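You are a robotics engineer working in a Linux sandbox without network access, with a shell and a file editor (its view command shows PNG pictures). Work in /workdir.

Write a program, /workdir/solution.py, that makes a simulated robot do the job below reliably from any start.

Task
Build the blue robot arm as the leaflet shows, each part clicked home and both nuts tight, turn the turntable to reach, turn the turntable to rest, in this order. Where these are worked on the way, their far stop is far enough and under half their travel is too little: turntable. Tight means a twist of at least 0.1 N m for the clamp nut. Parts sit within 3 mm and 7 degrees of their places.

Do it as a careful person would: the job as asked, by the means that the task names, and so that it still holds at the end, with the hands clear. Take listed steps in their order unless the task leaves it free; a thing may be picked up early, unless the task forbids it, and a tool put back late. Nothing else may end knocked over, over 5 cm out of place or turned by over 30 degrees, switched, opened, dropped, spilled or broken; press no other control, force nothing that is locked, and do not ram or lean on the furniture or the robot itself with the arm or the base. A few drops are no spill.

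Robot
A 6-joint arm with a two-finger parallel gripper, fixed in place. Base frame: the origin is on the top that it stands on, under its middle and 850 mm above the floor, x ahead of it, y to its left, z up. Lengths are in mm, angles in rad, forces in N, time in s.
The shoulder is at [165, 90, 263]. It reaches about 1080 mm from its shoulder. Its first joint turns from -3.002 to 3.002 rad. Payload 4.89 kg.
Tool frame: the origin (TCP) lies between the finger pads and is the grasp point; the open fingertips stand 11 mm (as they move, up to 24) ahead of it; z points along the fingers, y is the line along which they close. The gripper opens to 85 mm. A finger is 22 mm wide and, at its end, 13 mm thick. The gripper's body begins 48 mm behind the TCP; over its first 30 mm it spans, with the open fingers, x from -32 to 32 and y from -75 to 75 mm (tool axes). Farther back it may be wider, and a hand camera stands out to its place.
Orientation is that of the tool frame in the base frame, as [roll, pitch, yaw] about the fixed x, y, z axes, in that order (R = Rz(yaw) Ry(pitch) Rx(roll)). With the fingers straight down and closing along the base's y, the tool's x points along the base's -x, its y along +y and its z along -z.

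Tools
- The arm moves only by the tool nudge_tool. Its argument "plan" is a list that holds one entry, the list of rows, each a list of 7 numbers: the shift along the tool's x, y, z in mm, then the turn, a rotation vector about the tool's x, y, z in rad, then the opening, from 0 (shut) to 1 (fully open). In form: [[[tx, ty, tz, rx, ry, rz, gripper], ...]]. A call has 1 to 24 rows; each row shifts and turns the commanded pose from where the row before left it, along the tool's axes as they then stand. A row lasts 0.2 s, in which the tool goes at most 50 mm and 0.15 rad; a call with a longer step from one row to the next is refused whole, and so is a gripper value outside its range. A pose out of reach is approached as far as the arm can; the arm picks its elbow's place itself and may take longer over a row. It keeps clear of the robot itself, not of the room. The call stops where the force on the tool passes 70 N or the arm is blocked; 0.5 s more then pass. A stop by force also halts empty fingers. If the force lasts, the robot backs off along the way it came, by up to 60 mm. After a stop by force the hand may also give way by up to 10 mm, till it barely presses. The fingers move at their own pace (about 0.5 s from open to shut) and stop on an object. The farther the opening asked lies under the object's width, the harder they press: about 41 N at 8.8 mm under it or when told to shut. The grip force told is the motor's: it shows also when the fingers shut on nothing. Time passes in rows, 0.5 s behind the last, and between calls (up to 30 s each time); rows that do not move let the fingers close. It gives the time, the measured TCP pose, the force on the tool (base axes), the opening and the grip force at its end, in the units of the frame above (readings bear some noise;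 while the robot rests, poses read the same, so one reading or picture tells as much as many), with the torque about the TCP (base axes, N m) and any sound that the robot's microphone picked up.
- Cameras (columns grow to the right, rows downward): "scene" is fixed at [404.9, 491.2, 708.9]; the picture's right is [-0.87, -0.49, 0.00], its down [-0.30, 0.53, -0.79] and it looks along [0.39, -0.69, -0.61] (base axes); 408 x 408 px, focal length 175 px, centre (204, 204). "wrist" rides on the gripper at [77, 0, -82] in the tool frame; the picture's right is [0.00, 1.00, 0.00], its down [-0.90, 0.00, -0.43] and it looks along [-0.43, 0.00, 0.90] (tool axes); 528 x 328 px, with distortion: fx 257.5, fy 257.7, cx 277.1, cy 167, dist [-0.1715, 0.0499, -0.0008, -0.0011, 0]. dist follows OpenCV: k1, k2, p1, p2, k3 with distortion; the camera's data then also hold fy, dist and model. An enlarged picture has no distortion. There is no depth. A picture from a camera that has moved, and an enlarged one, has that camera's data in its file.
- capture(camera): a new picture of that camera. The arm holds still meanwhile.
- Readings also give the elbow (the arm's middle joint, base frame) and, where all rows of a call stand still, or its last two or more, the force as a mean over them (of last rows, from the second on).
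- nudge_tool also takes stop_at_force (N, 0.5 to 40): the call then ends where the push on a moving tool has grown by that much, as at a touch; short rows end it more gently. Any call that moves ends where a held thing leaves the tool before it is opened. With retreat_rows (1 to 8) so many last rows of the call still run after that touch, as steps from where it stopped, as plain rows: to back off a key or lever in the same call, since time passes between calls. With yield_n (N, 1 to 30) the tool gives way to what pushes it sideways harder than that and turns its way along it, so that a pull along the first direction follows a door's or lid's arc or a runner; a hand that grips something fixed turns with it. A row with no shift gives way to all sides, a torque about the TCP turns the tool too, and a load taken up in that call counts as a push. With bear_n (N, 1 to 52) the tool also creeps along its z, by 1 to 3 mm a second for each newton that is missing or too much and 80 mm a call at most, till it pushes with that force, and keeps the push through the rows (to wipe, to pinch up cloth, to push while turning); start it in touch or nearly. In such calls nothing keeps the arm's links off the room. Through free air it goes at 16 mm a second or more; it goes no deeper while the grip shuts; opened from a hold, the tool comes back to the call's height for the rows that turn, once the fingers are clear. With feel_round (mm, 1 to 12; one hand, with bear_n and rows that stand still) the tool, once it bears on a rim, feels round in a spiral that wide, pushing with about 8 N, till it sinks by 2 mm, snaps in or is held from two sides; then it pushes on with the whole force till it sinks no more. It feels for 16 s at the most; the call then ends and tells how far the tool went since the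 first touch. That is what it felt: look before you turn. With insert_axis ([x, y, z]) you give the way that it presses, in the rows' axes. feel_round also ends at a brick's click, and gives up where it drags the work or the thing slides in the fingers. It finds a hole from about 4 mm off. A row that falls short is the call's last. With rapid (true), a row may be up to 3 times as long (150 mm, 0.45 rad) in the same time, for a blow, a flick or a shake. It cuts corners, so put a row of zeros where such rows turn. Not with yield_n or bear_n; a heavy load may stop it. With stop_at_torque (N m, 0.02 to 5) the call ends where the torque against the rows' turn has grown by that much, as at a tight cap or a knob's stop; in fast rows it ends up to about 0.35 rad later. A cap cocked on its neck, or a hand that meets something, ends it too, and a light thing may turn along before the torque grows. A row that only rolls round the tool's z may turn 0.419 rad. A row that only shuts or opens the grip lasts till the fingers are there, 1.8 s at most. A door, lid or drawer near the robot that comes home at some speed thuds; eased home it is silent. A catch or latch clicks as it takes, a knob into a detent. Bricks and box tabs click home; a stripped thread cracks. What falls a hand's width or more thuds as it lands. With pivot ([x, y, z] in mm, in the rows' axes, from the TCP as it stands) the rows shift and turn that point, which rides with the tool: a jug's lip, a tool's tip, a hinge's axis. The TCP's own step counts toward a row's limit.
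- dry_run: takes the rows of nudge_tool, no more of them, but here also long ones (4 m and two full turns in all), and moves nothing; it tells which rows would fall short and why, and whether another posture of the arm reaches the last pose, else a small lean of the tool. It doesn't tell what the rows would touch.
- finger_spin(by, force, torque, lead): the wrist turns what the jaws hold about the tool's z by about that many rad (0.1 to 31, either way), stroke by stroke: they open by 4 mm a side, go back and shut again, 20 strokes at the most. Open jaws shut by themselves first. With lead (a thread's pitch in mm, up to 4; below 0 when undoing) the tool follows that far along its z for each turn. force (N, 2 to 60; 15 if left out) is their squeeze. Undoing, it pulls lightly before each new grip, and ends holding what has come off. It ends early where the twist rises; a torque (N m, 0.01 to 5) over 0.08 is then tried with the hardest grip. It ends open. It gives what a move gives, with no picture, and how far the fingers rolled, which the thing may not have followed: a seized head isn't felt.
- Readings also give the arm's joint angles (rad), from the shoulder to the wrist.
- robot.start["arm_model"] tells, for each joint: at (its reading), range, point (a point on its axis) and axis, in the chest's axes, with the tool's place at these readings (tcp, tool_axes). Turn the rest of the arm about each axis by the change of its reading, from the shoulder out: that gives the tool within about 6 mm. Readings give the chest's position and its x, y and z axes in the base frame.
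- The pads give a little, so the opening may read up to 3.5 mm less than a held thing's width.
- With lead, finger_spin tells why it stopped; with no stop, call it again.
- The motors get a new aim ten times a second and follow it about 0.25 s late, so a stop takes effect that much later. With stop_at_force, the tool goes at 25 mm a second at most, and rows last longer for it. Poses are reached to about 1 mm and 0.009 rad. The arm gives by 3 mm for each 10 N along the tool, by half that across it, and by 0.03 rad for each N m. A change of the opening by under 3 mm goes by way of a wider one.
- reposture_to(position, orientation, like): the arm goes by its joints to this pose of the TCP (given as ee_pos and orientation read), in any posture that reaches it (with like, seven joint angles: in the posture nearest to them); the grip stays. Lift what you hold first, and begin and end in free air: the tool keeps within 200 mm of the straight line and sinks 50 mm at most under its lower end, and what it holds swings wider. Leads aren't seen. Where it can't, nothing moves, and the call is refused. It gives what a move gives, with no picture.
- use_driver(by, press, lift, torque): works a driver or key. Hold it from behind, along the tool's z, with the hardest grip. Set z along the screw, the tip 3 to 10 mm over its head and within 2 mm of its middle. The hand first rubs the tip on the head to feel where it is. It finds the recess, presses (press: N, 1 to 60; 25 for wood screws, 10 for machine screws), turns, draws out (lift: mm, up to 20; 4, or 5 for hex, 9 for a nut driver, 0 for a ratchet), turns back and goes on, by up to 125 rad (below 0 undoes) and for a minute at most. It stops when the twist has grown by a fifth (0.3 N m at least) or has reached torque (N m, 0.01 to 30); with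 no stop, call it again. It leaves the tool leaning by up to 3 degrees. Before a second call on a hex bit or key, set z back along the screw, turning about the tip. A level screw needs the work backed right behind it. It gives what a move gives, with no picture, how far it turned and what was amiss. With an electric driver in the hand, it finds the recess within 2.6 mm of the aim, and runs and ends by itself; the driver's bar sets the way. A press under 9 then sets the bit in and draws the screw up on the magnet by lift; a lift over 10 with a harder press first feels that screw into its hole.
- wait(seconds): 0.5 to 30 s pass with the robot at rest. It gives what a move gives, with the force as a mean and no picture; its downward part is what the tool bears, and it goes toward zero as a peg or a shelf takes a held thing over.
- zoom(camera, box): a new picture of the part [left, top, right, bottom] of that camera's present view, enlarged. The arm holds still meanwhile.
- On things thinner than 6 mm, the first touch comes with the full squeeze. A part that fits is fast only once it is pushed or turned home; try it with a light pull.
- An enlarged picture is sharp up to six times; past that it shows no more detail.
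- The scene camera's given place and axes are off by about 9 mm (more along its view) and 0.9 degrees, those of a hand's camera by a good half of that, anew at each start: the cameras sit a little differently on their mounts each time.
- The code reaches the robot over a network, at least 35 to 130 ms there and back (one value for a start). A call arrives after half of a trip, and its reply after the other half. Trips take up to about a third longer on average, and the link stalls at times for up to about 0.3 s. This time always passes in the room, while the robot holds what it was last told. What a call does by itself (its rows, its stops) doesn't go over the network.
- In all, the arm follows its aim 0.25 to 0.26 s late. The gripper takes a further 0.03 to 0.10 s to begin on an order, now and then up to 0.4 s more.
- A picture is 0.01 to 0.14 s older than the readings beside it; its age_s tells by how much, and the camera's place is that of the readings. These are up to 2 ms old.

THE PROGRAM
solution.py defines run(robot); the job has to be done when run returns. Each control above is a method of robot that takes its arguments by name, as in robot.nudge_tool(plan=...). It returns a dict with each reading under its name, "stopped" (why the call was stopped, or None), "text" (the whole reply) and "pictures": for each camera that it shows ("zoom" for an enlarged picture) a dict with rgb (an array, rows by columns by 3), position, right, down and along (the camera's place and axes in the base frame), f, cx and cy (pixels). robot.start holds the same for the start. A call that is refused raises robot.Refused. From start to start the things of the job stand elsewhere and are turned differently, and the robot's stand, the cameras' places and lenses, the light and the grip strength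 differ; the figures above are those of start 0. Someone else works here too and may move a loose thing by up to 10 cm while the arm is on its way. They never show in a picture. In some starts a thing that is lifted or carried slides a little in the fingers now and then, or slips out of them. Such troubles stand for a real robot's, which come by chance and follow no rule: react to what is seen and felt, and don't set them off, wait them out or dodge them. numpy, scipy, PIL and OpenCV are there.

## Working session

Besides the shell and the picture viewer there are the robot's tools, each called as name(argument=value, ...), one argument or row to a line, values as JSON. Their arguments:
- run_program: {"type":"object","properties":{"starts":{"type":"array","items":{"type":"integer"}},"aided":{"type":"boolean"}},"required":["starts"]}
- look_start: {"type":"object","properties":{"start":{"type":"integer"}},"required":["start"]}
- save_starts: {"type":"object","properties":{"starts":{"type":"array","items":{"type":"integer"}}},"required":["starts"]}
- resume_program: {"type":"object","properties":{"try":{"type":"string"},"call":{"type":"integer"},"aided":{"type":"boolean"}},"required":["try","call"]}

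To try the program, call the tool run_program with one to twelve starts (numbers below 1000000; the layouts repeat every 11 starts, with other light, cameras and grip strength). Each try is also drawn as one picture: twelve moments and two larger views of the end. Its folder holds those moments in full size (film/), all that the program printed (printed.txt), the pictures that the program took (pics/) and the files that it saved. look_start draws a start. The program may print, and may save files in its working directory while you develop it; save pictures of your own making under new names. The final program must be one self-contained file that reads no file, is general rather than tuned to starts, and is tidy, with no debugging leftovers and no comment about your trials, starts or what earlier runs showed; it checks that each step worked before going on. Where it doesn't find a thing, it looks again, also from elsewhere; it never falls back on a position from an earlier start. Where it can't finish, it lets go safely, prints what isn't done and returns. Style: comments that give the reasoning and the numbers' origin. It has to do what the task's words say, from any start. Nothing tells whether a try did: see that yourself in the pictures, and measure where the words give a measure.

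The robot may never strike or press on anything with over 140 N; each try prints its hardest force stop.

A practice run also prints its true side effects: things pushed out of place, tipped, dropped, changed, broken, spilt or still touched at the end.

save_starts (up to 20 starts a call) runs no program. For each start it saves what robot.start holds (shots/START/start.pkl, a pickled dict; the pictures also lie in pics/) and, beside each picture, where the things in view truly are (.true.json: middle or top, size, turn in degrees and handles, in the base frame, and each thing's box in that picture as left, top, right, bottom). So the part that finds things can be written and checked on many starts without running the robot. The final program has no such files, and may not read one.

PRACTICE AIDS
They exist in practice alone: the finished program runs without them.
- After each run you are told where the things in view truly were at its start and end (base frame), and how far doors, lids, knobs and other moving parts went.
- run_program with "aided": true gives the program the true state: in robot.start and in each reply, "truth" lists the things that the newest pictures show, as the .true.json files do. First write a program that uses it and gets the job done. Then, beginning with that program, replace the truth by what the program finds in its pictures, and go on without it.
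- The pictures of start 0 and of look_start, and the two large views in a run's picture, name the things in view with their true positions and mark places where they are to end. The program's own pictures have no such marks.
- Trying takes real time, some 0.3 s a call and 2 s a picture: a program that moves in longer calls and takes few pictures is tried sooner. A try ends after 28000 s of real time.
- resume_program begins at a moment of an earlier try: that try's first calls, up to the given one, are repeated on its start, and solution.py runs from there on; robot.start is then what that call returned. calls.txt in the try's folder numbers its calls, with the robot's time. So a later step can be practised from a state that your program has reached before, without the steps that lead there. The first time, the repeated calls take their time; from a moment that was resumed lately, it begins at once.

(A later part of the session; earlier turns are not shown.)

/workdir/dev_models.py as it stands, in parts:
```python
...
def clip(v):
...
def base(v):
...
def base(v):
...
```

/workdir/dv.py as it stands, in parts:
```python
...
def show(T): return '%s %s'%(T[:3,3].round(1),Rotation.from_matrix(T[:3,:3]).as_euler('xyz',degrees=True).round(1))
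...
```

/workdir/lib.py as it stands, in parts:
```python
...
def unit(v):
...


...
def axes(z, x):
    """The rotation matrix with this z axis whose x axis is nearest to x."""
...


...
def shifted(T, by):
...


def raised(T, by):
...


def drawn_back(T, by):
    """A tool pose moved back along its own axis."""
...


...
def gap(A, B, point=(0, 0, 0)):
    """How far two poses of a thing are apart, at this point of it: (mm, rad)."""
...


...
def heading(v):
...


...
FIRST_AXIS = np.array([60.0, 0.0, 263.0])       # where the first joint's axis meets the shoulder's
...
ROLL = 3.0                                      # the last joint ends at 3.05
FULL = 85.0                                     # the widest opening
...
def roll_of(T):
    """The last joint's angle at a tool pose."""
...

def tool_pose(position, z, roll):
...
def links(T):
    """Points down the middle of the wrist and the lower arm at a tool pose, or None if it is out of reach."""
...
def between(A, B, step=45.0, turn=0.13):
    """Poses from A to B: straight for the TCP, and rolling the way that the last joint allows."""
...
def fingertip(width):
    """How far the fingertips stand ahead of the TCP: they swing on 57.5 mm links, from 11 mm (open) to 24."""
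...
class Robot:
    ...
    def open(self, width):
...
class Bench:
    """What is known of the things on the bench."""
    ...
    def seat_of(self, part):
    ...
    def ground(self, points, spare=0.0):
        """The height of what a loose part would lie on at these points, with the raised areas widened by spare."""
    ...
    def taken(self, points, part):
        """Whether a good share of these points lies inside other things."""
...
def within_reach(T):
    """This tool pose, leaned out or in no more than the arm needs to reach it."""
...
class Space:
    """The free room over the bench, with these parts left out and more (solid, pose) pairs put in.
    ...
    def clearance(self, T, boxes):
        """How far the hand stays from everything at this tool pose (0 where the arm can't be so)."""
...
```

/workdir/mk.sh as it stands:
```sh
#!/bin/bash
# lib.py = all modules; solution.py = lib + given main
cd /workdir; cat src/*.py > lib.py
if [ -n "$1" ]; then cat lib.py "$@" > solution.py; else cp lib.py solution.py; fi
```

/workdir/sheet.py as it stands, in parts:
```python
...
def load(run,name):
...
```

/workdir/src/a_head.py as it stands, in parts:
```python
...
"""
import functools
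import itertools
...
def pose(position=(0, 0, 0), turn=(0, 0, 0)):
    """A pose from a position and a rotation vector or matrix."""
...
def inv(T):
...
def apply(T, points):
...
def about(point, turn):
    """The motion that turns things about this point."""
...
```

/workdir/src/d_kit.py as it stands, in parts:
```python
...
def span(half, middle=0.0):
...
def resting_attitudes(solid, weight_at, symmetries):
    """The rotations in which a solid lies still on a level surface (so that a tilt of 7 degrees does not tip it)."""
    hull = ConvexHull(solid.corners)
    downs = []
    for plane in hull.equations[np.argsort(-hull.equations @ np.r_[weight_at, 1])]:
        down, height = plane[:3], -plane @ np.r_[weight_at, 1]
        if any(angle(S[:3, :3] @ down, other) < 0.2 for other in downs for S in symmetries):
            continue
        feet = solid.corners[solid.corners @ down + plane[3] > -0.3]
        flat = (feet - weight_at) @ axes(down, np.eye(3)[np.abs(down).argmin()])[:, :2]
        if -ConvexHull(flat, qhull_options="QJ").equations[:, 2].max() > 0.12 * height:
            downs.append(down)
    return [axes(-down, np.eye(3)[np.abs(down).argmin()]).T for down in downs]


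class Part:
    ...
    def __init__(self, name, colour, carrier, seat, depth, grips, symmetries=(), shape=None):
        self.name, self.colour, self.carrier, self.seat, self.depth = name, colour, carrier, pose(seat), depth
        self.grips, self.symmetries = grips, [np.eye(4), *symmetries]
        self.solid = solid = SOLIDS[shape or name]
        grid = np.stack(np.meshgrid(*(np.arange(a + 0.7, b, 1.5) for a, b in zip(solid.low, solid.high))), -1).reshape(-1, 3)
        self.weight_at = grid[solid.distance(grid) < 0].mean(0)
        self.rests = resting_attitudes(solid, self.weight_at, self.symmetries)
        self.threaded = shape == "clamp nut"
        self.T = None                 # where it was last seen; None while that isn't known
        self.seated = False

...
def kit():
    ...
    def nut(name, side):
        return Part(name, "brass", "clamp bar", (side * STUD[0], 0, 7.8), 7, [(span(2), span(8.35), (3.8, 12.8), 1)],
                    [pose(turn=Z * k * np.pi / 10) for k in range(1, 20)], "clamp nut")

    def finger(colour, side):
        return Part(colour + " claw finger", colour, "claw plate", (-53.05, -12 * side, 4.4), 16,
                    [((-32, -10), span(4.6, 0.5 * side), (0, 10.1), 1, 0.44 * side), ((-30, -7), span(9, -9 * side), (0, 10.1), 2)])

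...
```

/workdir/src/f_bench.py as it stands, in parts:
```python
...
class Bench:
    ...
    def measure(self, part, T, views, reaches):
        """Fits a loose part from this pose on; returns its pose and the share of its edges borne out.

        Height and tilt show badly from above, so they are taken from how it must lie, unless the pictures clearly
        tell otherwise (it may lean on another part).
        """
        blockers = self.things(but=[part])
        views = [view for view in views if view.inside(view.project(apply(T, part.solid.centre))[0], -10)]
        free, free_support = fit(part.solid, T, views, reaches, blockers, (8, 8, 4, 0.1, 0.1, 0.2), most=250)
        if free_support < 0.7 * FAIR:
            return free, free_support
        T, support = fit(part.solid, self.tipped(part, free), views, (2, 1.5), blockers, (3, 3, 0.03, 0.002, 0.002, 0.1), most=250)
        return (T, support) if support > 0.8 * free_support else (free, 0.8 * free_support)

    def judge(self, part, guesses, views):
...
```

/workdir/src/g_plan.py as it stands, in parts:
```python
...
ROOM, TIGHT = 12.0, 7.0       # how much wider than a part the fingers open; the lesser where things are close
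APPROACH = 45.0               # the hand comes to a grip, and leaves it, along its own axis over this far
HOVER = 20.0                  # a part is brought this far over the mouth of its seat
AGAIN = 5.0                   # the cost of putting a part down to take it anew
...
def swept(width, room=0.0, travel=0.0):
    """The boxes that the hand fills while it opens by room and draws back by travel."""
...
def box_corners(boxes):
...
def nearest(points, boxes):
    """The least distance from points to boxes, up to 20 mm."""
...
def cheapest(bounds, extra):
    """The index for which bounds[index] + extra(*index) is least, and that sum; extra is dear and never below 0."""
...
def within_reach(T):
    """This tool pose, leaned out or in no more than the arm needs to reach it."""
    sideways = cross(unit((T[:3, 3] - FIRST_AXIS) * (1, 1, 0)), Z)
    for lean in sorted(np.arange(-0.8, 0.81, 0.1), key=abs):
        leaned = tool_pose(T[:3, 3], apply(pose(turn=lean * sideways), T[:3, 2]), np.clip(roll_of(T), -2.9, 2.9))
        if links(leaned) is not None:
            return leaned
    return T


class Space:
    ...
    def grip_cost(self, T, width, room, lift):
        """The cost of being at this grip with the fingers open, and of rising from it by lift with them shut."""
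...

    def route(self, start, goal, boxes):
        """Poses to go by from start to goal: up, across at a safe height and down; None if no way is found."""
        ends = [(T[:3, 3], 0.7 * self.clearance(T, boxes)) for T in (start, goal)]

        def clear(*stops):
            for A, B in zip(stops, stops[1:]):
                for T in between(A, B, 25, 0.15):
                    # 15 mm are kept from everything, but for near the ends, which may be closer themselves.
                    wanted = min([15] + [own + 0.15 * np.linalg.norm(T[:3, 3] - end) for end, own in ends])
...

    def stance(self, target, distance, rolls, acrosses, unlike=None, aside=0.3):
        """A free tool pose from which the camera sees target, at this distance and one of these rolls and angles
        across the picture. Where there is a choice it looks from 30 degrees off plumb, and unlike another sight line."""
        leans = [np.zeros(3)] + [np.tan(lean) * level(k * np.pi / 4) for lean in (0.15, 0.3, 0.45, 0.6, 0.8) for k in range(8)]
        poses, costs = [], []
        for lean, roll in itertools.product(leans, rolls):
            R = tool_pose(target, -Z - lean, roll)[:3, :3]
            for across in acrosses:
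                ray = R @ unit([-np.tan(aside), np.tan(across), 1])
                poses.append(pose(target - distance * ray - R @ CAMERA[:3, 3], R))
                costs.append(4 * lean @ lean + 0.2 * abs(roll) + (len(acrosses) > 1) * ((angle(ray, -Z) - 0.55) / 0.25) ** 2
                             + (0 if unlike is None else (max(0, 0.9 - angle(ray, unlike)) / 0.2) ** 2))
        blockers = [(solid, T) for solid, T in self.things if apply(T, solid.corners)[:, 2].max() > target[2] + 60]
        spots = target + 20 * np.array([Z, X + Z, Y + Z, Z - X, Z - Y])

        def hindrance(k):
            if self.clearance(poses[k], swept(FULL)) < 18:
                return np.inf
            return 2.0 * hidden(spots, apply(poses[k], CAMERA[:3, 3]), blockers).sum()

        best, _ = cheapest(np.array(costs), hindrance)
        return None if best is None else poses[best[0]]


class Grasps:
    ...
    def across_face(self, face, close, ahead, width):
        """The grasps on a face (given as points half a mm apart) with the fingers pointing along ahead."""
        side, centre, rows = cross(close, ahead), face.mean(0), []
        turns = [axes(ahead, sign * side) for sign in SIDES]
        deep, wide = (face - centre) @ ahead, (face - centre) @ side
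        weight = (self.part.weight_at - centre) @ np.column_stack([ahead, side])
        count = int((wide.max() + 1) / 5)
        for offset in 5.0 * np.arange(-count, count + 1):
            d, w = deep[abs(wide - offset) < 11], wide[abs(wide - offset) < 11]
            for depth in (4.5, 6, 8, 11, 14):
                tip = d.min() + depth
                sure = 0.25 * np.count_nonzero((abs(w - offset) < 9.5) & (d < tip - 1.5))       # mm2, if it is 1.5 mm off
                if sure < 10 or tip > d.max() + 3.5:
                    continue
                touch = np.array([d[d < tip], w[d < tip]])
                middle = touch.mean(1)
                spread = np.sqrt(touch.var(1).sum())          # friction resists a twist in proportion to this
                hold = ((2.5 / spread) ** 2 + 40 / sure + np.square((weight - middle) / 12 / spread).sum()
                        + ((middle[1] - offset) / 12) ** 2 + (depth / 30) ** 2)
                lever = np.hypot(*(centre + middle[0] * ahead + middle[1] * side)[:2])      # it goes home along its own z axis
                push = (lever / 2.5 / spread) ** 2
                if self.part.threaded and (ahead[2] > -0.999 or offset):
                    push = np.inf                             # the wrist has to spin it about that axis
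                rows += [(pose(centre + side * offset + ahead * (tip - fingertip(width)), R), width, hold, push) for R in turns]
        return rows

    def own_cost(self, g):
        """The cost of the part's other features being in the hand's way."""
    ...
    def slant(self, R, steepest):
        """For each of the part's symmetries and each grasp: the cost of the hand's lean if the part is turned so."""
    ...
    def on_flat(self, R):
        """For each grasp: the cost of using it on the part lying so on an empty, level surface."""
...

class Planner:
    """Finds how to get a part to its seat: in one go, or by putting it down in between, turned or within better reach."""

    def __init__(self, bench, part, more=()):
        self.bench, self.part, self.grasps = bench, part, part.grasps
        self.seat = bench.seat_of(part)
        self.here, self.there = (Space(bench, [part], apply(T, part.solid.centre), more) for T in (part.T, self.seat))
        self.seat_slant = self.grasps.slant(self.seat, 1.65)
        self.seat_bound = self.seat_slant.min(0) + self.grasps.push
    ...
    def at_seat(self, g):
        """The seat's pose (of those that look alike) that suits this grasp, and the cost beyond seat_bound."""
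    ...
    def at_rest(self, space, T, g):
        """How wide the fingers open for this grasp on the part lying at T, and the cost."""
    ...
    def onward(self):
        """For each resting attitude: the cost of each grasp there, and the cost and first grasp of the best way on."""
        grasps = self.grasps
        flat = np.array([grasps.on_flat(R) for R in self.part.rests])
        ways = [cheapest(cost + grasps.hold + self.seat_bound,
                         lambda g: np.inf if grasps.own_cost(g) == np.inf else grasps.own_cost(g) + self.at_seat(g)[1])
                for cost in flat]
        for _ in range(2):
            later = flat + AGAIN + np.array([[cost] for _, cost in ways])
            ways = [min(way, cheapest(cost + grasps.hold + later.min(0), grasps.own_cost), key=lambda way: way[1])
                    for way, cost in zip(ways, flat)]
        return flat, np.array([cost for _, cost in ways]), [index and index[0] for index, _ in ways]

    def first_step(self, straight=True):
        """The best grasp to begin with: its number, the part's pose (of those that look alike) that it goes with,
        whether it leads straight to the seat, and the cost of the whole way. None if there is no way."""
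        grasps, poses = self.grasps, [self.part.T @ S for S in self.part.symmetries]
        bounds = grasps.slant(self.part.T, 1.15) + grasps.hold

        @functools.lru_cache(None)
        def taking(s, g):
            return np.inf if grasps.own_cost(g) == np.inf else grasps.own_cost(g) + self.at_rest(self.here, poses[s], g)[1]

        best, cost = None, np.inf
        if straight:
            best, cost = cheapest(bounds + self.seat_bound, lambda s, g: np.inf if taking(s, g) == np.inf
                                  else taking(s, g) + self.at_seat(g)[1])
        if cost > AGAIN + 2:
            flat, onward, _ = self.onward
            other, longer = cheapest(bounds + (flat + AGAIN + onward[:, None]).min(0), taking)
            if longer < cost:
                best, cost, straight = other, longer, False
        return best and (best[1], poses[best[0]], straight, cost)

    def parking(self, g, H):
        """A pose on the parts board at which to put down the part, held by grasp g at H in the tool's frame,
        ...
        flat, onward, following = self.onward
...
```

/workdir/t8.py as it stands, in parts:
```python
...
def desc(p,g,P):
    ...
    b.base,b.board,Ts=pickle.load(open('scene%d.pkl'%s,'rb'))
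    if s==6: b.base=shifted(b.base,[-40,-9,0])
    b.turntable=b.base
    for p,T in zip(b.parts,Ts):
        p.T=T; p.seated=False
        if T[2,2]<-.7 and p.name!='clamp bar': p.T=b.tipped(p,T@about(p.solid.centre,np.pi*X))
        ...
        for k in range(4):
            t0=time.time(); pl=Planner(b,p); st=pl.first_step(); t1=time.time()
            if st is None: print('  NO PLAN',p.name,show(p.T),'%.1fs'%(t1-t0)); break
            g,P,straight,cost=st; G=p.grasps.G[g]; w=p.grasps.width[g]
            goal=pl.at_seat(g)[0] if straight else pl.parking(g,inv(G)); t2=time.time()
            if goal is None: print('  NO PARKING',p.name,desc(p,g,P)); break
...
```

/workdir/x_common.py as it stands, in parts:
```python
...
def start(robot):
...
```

```bash
cd /workdir; python3 - <<'E'
p='/workdir/src/g_plan.py'; s=open(p).read()
s=s.replace("count = int((wide.max() + 1) / 5)","count = max(1, int((wide.max() + 3) / 5))")
a=s.index("    def first_step("); b=s.index("    def parking(")
s=s[:a]+'''    def first_step(self, straight=True, twist=0.0):
        """The best way to begin, or None; unless straight is allowed it is one that puts the part down again.

        With a twist the fingers come that much askew, so that they turn the part where it lies as they shut.
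        """
        grasps = self.grasps
        bounds = grasps.slant(self.part.T, 1.15) + grasps.hold

        @functools.lru_cache(None)
        def taking(s, g):
            if grasps.own_cost(g) == np.inf:
                return None, None, np.inf
            T = self.part.T @ self.part.symmetries[s]
            T, room, cost = self.twisting(T, g, twist) if twist else (T, *self.at_rest(self.here, T, g))
            return T, room, cost + grasps.own_cost(g)

        best, cost = None, np.inf
        if straight:
            best, cost = cheapest(bounds + self.seat_bound, lambda s, g: taking(s, g)[2] if taking(s, g)[2] == np.inf
                                  else taking(s, g)[2] + self.at_seat(g)[1])
        if cost > AGAIN + 2:
            flat, onward, _ = self.onward
            other, longer = cheapest(bounds + (flat + AGAIN + onward[:, None]).min(0), lambda s, g: taking(s, g)[2])
            if longer < cost:
                best, cost, straight = other, longer, False
        return best and Step(best[1], *taking(*best)[:2], straight, twist, cost)

    def twisting(self, T, g, twist):
        """For a grasp that comes askew: the pose into which it turns the part, how wide it opens, and the cost."""
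        G, width, skin = self.grasps.G[g], self.grasps.width[g], self.part.solid.skin[::3]
        turned = about(apply(T @ G, Z * (fingertip(width) - 4)), twist * Z) @ T
        room = round(ROOM + 24 * np.tan(abs(twist)) + width * (1 / np.cos(twist) - 1))
        cost = self.here.grip_cost(turned @ G, width, room, 10) if width + room < FULL else np.inf
        if cost < np.inf:
            points = apply(turned, skin)
            if (nearest(apply(inv(turned @ G) @ T, skin), swept(width + room, 0, APPROACH)) < 2
                    or np.any(points[:, 2] < self.bench.ground(points) - 1.5) or self.bench.taken(points, self.part)):
                cost = np.inf
        return turned, room, cost

'''+s[b:]
s=s.replace('''class Planner:''','''# The grasp's number, the part's pose that it goes with, how much wider the fingers open, whether it leads straight
# to the seat, how far askew it comes, and the cost of the whole way to the seat.
Step = collections.namedtuple("Step", "g T room straight twist cost")


class Planner:''')
open(p,'w').write(s)
p='/workdir/src/a_head.py'; s=open(p).read().replace("import functools","import collections\nimport functools"); open(p,'w').write(s)
p='/workdir/src/d_kit.py'; s=open(p).read()
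s=s.replace('''[((-32, -10), span(4.6, 0.5 * side), (0, 10.1), 1, 0.44 * side), ((-30, -7), span(9, -9 * side), (0, 10.1), 2)])''',
'''[((-32, -10), span(4.6, 0.5 * side), (0, 10.1), 1, 0.44 * side), ((-30, -7), span(9, -9 * side), (0, 10.1), 2),
                     ((-46, -22), span(3.7, -28.2 * side), (0, 10.1), 1, -0.52 * side)])''')
open(p,'w').write(s)
s=open('/workdir/t8.py').read()
s=s.replace("st=pl.first_step(); t1=time.time()","st=pl.first_step()\n            for tw in (.35,-.35,.7,-.7):\n                st=st or pl.first_step(twist=tw)\n            t1=time.time()")
s=s.replace("g,P,straight,cost=st;","g,P,room,straight,tw,cost=st\n            if tw: print('  TWIST',p.name,tw,room,desc(p,g,P),'%.1fs'%(t1-t0)); p.T=P; continue\n            pass;")
open('/workdir/t8.py','w').write(s)
E
./mk.sh; cat > t6.py <<'E'
exec(open('dv.py').read())
R=pose(turn=-.52*Z)[:3,:3]
print(np.array([(-30.7, -14.8,0), (-32.7, -17.9,0), (-58, -3.3,0), (-58, 4.8,0), (-50.3, 4.8,0),(-33.2,-10.2,0),(-30,-18.2,0),(-49.3,5.9,0)])@R)
E
python3 t6.py
```

```text
[[-19.29 -28.1    0.  ]
 [-19.48 -31.78   0.  ]
 [-48.69 -31.68   0.  ]
 [-52.72 -24.65   0.  ]
 [-46.04 -20.83   0.  ]
 [-23.74 -25.35   0.  ]
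 [-16.99 -30.7    0.  ]
 [-45.72 -19.38   0.  ]]
```

```bash
cd /workdir; python3 - <<'E'
p='/workdir/src/d_kit.py'; s=open(p).read()
s=s.replace(''', (0, 10.1), 2),
                     ((-46, -22), span(3.7, -28.2 * side), (0, 10.1), 1, -0.52 * side)])''',''', (0, 10.1), 2)])''')
open(p,'w').write(s)
E
./mk.sh; export OMP_NUM_THREADS=1 OPENBLAS_NUM_THREADS=1; (timeout 560 python3 -u t8.py 5 6 > o1.txt & timeout 560 python3 -u t8.py 9 10 > o2.txt; wait); cat o1.txt o2.txt
cat > t6.py <<'E'
exec(open('dv.py').read())
b=Bench(); b.base,b.board,Ts=pickle.load(open('scene5.pkl','rb')); b.turntable=b.base
for k,(p,T) in enumerate(zip(b.parts,Ts)): p.T=T if k>=10 else b.seat_of(p); p.seated=k<10
p=b.parts[10]; pl=Planner(b,p); st=pl.first_step(); G=p.grasps.G[st.g]; w=p.grasps.width[st.g]
T=drawn_back(st.T@G,APPROACH); sp=Space(b); print(show(T),roll_of(T),sp.clearance(T,swept(w,ROOM)))
for h in(30,60,100): U=within_reach(raised(T,h)); print(show(U),roll_of(U),sp.clearance(U,swept(w,ROOM)),[round(sp.clearance(Q,swept(w,ROOM)),1) for Q in between(T,U,25,.15)])
E
python3 t6.py
```

```text
[5488, 2260, 5320, 4388, 504, 504, 4032, 4352, 2476, 6936, 3208, 1876, 2444, 2444] 3.85002064704895
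START 5
  battery pack      seat 3.2 w29.7 tip[20.  0. 15.] dir[ 0.3  0.  -1. ] hold 1.1 push 1.5 own 0.0 lean 15 roll 2.4 5.4 0.0 0.3s 
  TWIST clamp bar 0.7 37 w15.9 tip[-9.  0.  8.] dir[-0.5  0.  -0.9] hold 4.0 push 0.1 own 0.0 lean 30 roll 0.6 5.0s
  right clamp nut   PARK 10.2 w16.7 tip[-5.  0.  2.] dir[ 0.  0. -1.] hold 2.2 push inf own 0.0 lean 0 roll 1.3 1.6 0.2 0.3s 
  claw plate        seat 1.0 w13.8 tip[ 0.  0. 10.] dir[ 0.  0. -1.] hold 0.6 push 0.0 own 0.0 lean 0 roll -2.9 0.4 0.0 1.3s  NO ROUTE IN NO ROUTE OUT
  36 s
START 6
  right clamp nut   PARK 10.2 w16.7 tip[5. 0. 2.] dir[ 0.  0. -1.] hold 2.2 push inf own 0.0 lean 0 roll -0.1 3.2 0.7 0.6s 
  upper arm         PARK 20.5 w23.8 tip[ 0. -0. 11.] dir[ 0.  -0.9  0.5] hold 1.3 push 0.0 own 0.0 lean 27 roll -1.2 7.2 0.2 0.6s 
  upper arm         PARK 12.1 w13.8 tip[-1.  0. 10.] dir[0.7 0.  0.7] hold 1.2 push 0.1 own 0.0 lean 45 roll 1.0 0.5 0.2 0.7s  NO ROUTE OUT
  48 s
[5488, 2260, 5320, 4388, 504, 504, 4032, 4352, 2476, 6936, 3208, 1876, 2444, 2444] 3.847951650619507
START 9
  control board     PARK 8.7 w35.8 tip[15.  0.  6.] dir[-0.3  0.  -1. ] hold 1.4 push 1.4 own 0.0 lean 15 roll 0.0 1.8 0.2 0.3s 
  upper arm         PARK 10.8 w39.8 tip[-12.  18. 102.] dir[ 0. -1.  0.] hold 1.2 push 4.3 own 0.0 lean 7 roll 0.4 1.7 0.1 0.3s 
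  upper arm         seat 4.6 w39.8 tip[-12.   9. 101.] dir[ 0.  -0.5 -0.9] hold 1.0 push 1.2 own 0.0 lean 62 roll -1.0 0.4 0.0 0.5s  NO ROUTE IN
  forearm           seat 15.1 w21.4 tip[-18.  -2.  11.] dir[0.7 0.7 0. ] hold 2.4 push 6.9 own 0.0 lean 52 roll -0.1 1.4 0.0 0.6s  NO ROUTE OUT
  green claw finger seat 8.1 w9.2 tip[-23. -10.   8.] dir[-0.5 -0.2 -0.9] hold 1.9 push 3.3 own 0.9 lean 30 roll 0.1 0.7 0.0 0.6s 
  31 s
START 10
  NO PLAN right clamp nut [472.5 -59.3   8.3] [ 89.7 -63.1 -84.5] 7.6s
  TWIST green claw finger -0.35 21 w9.2 tip[-12.  -5.  12.] dir[ 0.8  0.4 -0.5] hold 2.2 push 4.6 own 0.6 lean 60 roll 2.4 0.7s
  green claw finger seat 11.3 w9.2 tip[-12.  -5.  12.] dir[ 0.8  0.4 -0.5] hold 2.2 push 4.6 own 0.6 lean 60 roll 2.4 0.5 0.0 1.0s 
  NO PLAN blue claw finger [779.1 108.2   3.7] [ 21.2  -1.9 177.1] 1.8s
  39 s
[767.4  83.9  87.5] [-179.8   -0.1  -16.8] -2.921400183707167 20.0
[767.4  83.9 117.5] [-179.8   -0.1  -18. ] -2.9 8.246026 [np.float32(11.2), np.float32(8.2)]
[767.4  83.9 147.5] [-179.8   -0.1  -18. ] -2.9 8.175521 [np.float32(9.1), np.float32(8.1), np.float32(8.2)]
[767.4  83.9 187.5] [-179.8   -0.1  -18. ] -2.9 8.108979 [np.float32(8.3), np.float32(8.0), np.float32(8.0), np.float32(8.1)]
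```

```bash
cd /workdir; python3 - <<'E'
p='/workdir/src/g_plan.py'; s=open(p).read()
s=s.replace("APPROACH = 45.0 ","APPROACH = 30.0 ").replace("HOVER = 20.0 ","HOVER = 12.0 ")
a=s.index("    def route("); b=s.index("    def stance(")
s=s[:a]+'''    def route(self, start, goal, boxes, margin=15):
        """Poses to go by from start to goal: up, across at a safe height and down; None if no way is found."""
        ends = [(T[:3, 3], 0.7 * self.clearance(T, boxes)) for T in (start, goal)]

        def clear(*stops):
            for A, B in zip(stops, stops[1:]):
                for T in between(A, B, 25, 0.15):
                    # The margin is kept from everything, but for near the ends, which may be closer themselves.
                    wanted = min([margin] + [own + 0.01 * margin * np.linalg.norm(T[:3, 3] - end) for end, own in ends])
                    if self.clearance(T, boxes) < wanted or links(T) is None:
                        return False
            return True

        def exits(T, height):
            """Ways from an end up to this height: straight, or first out from under whatever is over it."""
            front, inward = -self.bench.base[:3, 1], unit((FIRST_AXIS - T[:3, 3]) * (1, 1, 0))
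            for away in (np.zeros(3), -80 * T[:3, 2], 100 * front + 30 * Z, 200 * front + 30 * Z, 100 * inward + 30 * Z,
                         30 * Z - 100 * inward):
                out = within_reach(shifted(T, away))
                top = within_reach(raised(out, max(0, height - out[2, 3])))
                if clear(T, out, top):
                    yield [out, top]

        hang = max(T[2, 3] - apply(T, box_corners(boxes))[:, 2].min() for T in (start, goal))
        low = 90 + hang       # over all loose things, also over those that someone has moved
        if (min(start[2, 3], goal[2, 3]) > low or gap(start, goal)[0] < 40) and clear(start, goal):
            return [goal]
        detour = apply(self.bench.base, (-200, -260, 0))
        for height in sorted({low, max(low, start[2, 3], goal[2, 3]), max(low, 200), 290 + hang}):
            for up, down in itertools.product(*(itertools.islice(exits(T, height), 3) for T in (start, goal))):
                A, B = up[-1], down[-1]
                middle = within_reach(tool_pose(detour + height * Z, A[:3, 2] + B[:3, 2] - Z, (roll_of(A) + roll_of(B)) / 2))
                for via in ([], [middle]):
                    if clear(A, *via, B):
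                        stops = [start] + up + via + down[::-1] + [goal]
                        return [Q for P, Q in zip(stops, stops[1:]) if max(gap(P, Q)) > 0.01]
        return self.route(start, goal, boxes, 7) if margin > 7 else None

'''+s[b:]
s=s.replace("np.clip(roll_of(T), -2.9, 2.9))","np.clip(roll_of(T), 0.001 - ROLL, ROLL - 0.001))")
s=s.replace("        flat = np.array([grasps.on_flat(R) for R in self.part.rests])\n","        flat = np.array([grasps.on_flat(R) + (0.2 / steady) ** 2 for R, steady in zip(self.part.rests, self.part.steadiness)])\n")
open(p,'w').write(s)
p='/workdir/src/d_kit.py'; s=open(p).read()
s=s.replace("[pose(turn=Z * k * np.pi / 10) for k in range(1, 20)]","[pose(turn=Z * k * np.pi / 12) for k in range(1, 24)]")
s=s.replace('''    """The rotations in which a solid lies still on a level surface (so that a tilt of 7 degrees does not tip it)."""''','''    """The rotations in which a solid lies still on a level surface, and the tilt that it takes to tip it from each."""''')
s=s.replace("    downs = []\n","    downs, tilts = [], []\n")
s=s.replace('''        if -ConvexHull(flat, qhull_options="QJ").equations[:, 2].max() > 0.12 * height:
            downs.append(down)
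    return [axes(-down, np.eye(3)[np.abs(down).argmin()]).T for down in downs]''','''        tilt = np.arctan2(-ConvexHull(flat, qhull_options="QJ").equations[:, 2].max(), height)
        if tilt > 0.12:
            downs.append(down)
            tilts.append(tilt)
    return [axes(-down, np.eye(3)[np.abs(down).argmin()]).T for down in downs], tilts''')
s=s.replace("self.rests = resting_attitudes","self.rests, self.steadiness = resting_attitudes")
open(p,'w').write(s)
p='/workdir/src/f_bench.py'; s=open(p).read()
s=s.replace('''        return (T, support) if support > 0.8 * free_support else (free, 0.8 * free_support)
''','''        if support < 0.8 * free_support:
            T, support = free, 0.8 * free_support
        if part.threaded:         # a round part is reckoned to lie with its y axis level
            T = T @ pose(turn=Z * heading(T[2, :2]))
        return T, support
''')
open(p,'w').write(s)
s=open('/workdir/t8.py').read()
s=s.replace("p.T=T; p.seated=False","p.T=T@pose(turn=Z*heading(T[2,:2])) if p.threaded else T; p.seated=False").replace("[-40,-9,0]","[-43,-10,0]")
open('/workdir/t8.py','w').write(s)
E
./mk.sh; export OMP_NUM_THREADS=1 OPENBLAS_NUM_THREADS=1; (timeout 560 python3 -u t8.py 5 6 > o1.txt & timeout 560 python3 -u t8.py 9 10 > o2.txt; wait); cat o1.txt o2.txt
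```

```text
[5488, 2260, 5320, 4388, 504, 504, 4032, 4352, 2476, 6936, 3208, 1876, 2444, 2444] 6.94005274772644
START 5
  battery pack      seat 1.9 w29.7 tip[14.  0. 15.] dir[ 0.3  0.  -1. ] hold 0.9 push 0.6 own 0.0 lean 15 roll 2.4 5.9 0.0 0.5s 
  TWIST clamp bar 0.7 37 w15.9 tip[-9.  0.  8.] dir[-0.5  0.  -0.9] hold 4.0 push 0.1 own 0.0 lean 30 roll 0.6 7.2s
  right clamp nut   PARK 10.4 w16.7 tip[-5.  0.  2.] dir[ 0.  0. -1.] hold 2.2 push inf own 0.0 lean 0 roll 1.2 2.6 0.3 0.4s 
  47 s
START 6
  control board     seat 6.1 w35.8 tip[21.  0.  6.] dir[ 0.3  0.  -1. ] hold 1.6 push 2.1 own 0.0 lean 15 roll 2.5 3.0 0.0 0.5s 
  right clamp nut   PARK 10.5 w16.7 tip[5. 0. 2.] dir[ 0.  0. -1.] hold 2.2 push inf own 0.0 lean 0 roll -0.2 3.2 0.5 0.6s 
  upper arm         seat 6.6 w39.8 tip[-12.  19.  99.] dir[ 0.  -0.5 -0.9] hold 1.0 push 2.5 own 0.0 lean 63 roll 1.0 1.9 0.0 0.6s 
  39 s
[5488, 2260, 5320, 4388, 504, 504, 4032, 4352, 2476, 6936, 3208, 1876, 2444, 2444] 7.063381671905518
START 9
  control board     PARK 8.8 w35.8 tip[15.  0.  6.] dir[-0.3  0.  -1. ] hold 1.4 push 1.4 own 0.0 lean 15 roll 0.0 2.6 0.3 0.4s 
  clamp bar         seat 1.9 w15.9 tip[-5.  0.  3.] dir[ 0.  0. -1.] hold 0.9 push 0.1 own 0.0 lean 8 roll -1.2 5.5 0.0 0.5s 
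  upper arm         PARK 10.9 w39.8 tip[-12.  18. 102.] dir[ 0. -1.  0.] hold 1.2 push 4.3 own 0.0 lean 7 roll 0.4 2.6 0.1 0.4s 
  forearm           seat 15.0 w21.4 tip[-46.   1.  11.] dir[-0.3  1.   0. ] hold 1.4 push 9.2 own 0.0 lean 13 roll 0.0 2.4 0.0 0.5s 
  green claw finger seat 8.1 w9.2 tip[-23. -10.   8.] dir[-0.5 -0.2 -0.9] hold 1.9 push 3.3 own 0.9 lean 30 roll 0.1 0.9 0.0 0.7s 
  45 s
START 10
  right clamp nut   PARK 26.0 w16.7 tip[ 3.  0. 13.] dir[ 1.   0.  -0.3] hold 3.1 push inf own 0.0 lean 15 roll -0.7 3.3 0.2 0.4s 
  right clamp nut   PARK 11.6 w16.7 tip[6. 0. 9.] dir[ 0.7  0.  -0.7] hold 2.3 push inf own 0.0 lean 9 roll -1.5 3.4 0.5 0.5s 
  TWIST green claw finger -0.35 21 w9.2 tip[-12.  -5.  12.] dir[ 0.8  0.4 -0.5] hold 2.2 push 4.6 own 0.6 lean 60 roll 2.4 0.5s
  green claw finger seat 11.3 w9.2 tip[-12.  -5.  12.] dir[ 0.8  0.4 -0.5] hold 2.2 push 4.6 own 0.6 lean 60 roll 2.4 0.5 0.0 0.5s 
  NO PLAN blue claw finger [779.1 108.2   3.7] [ 21.2  -1.9 177.1] 1.7s
  43 s
```

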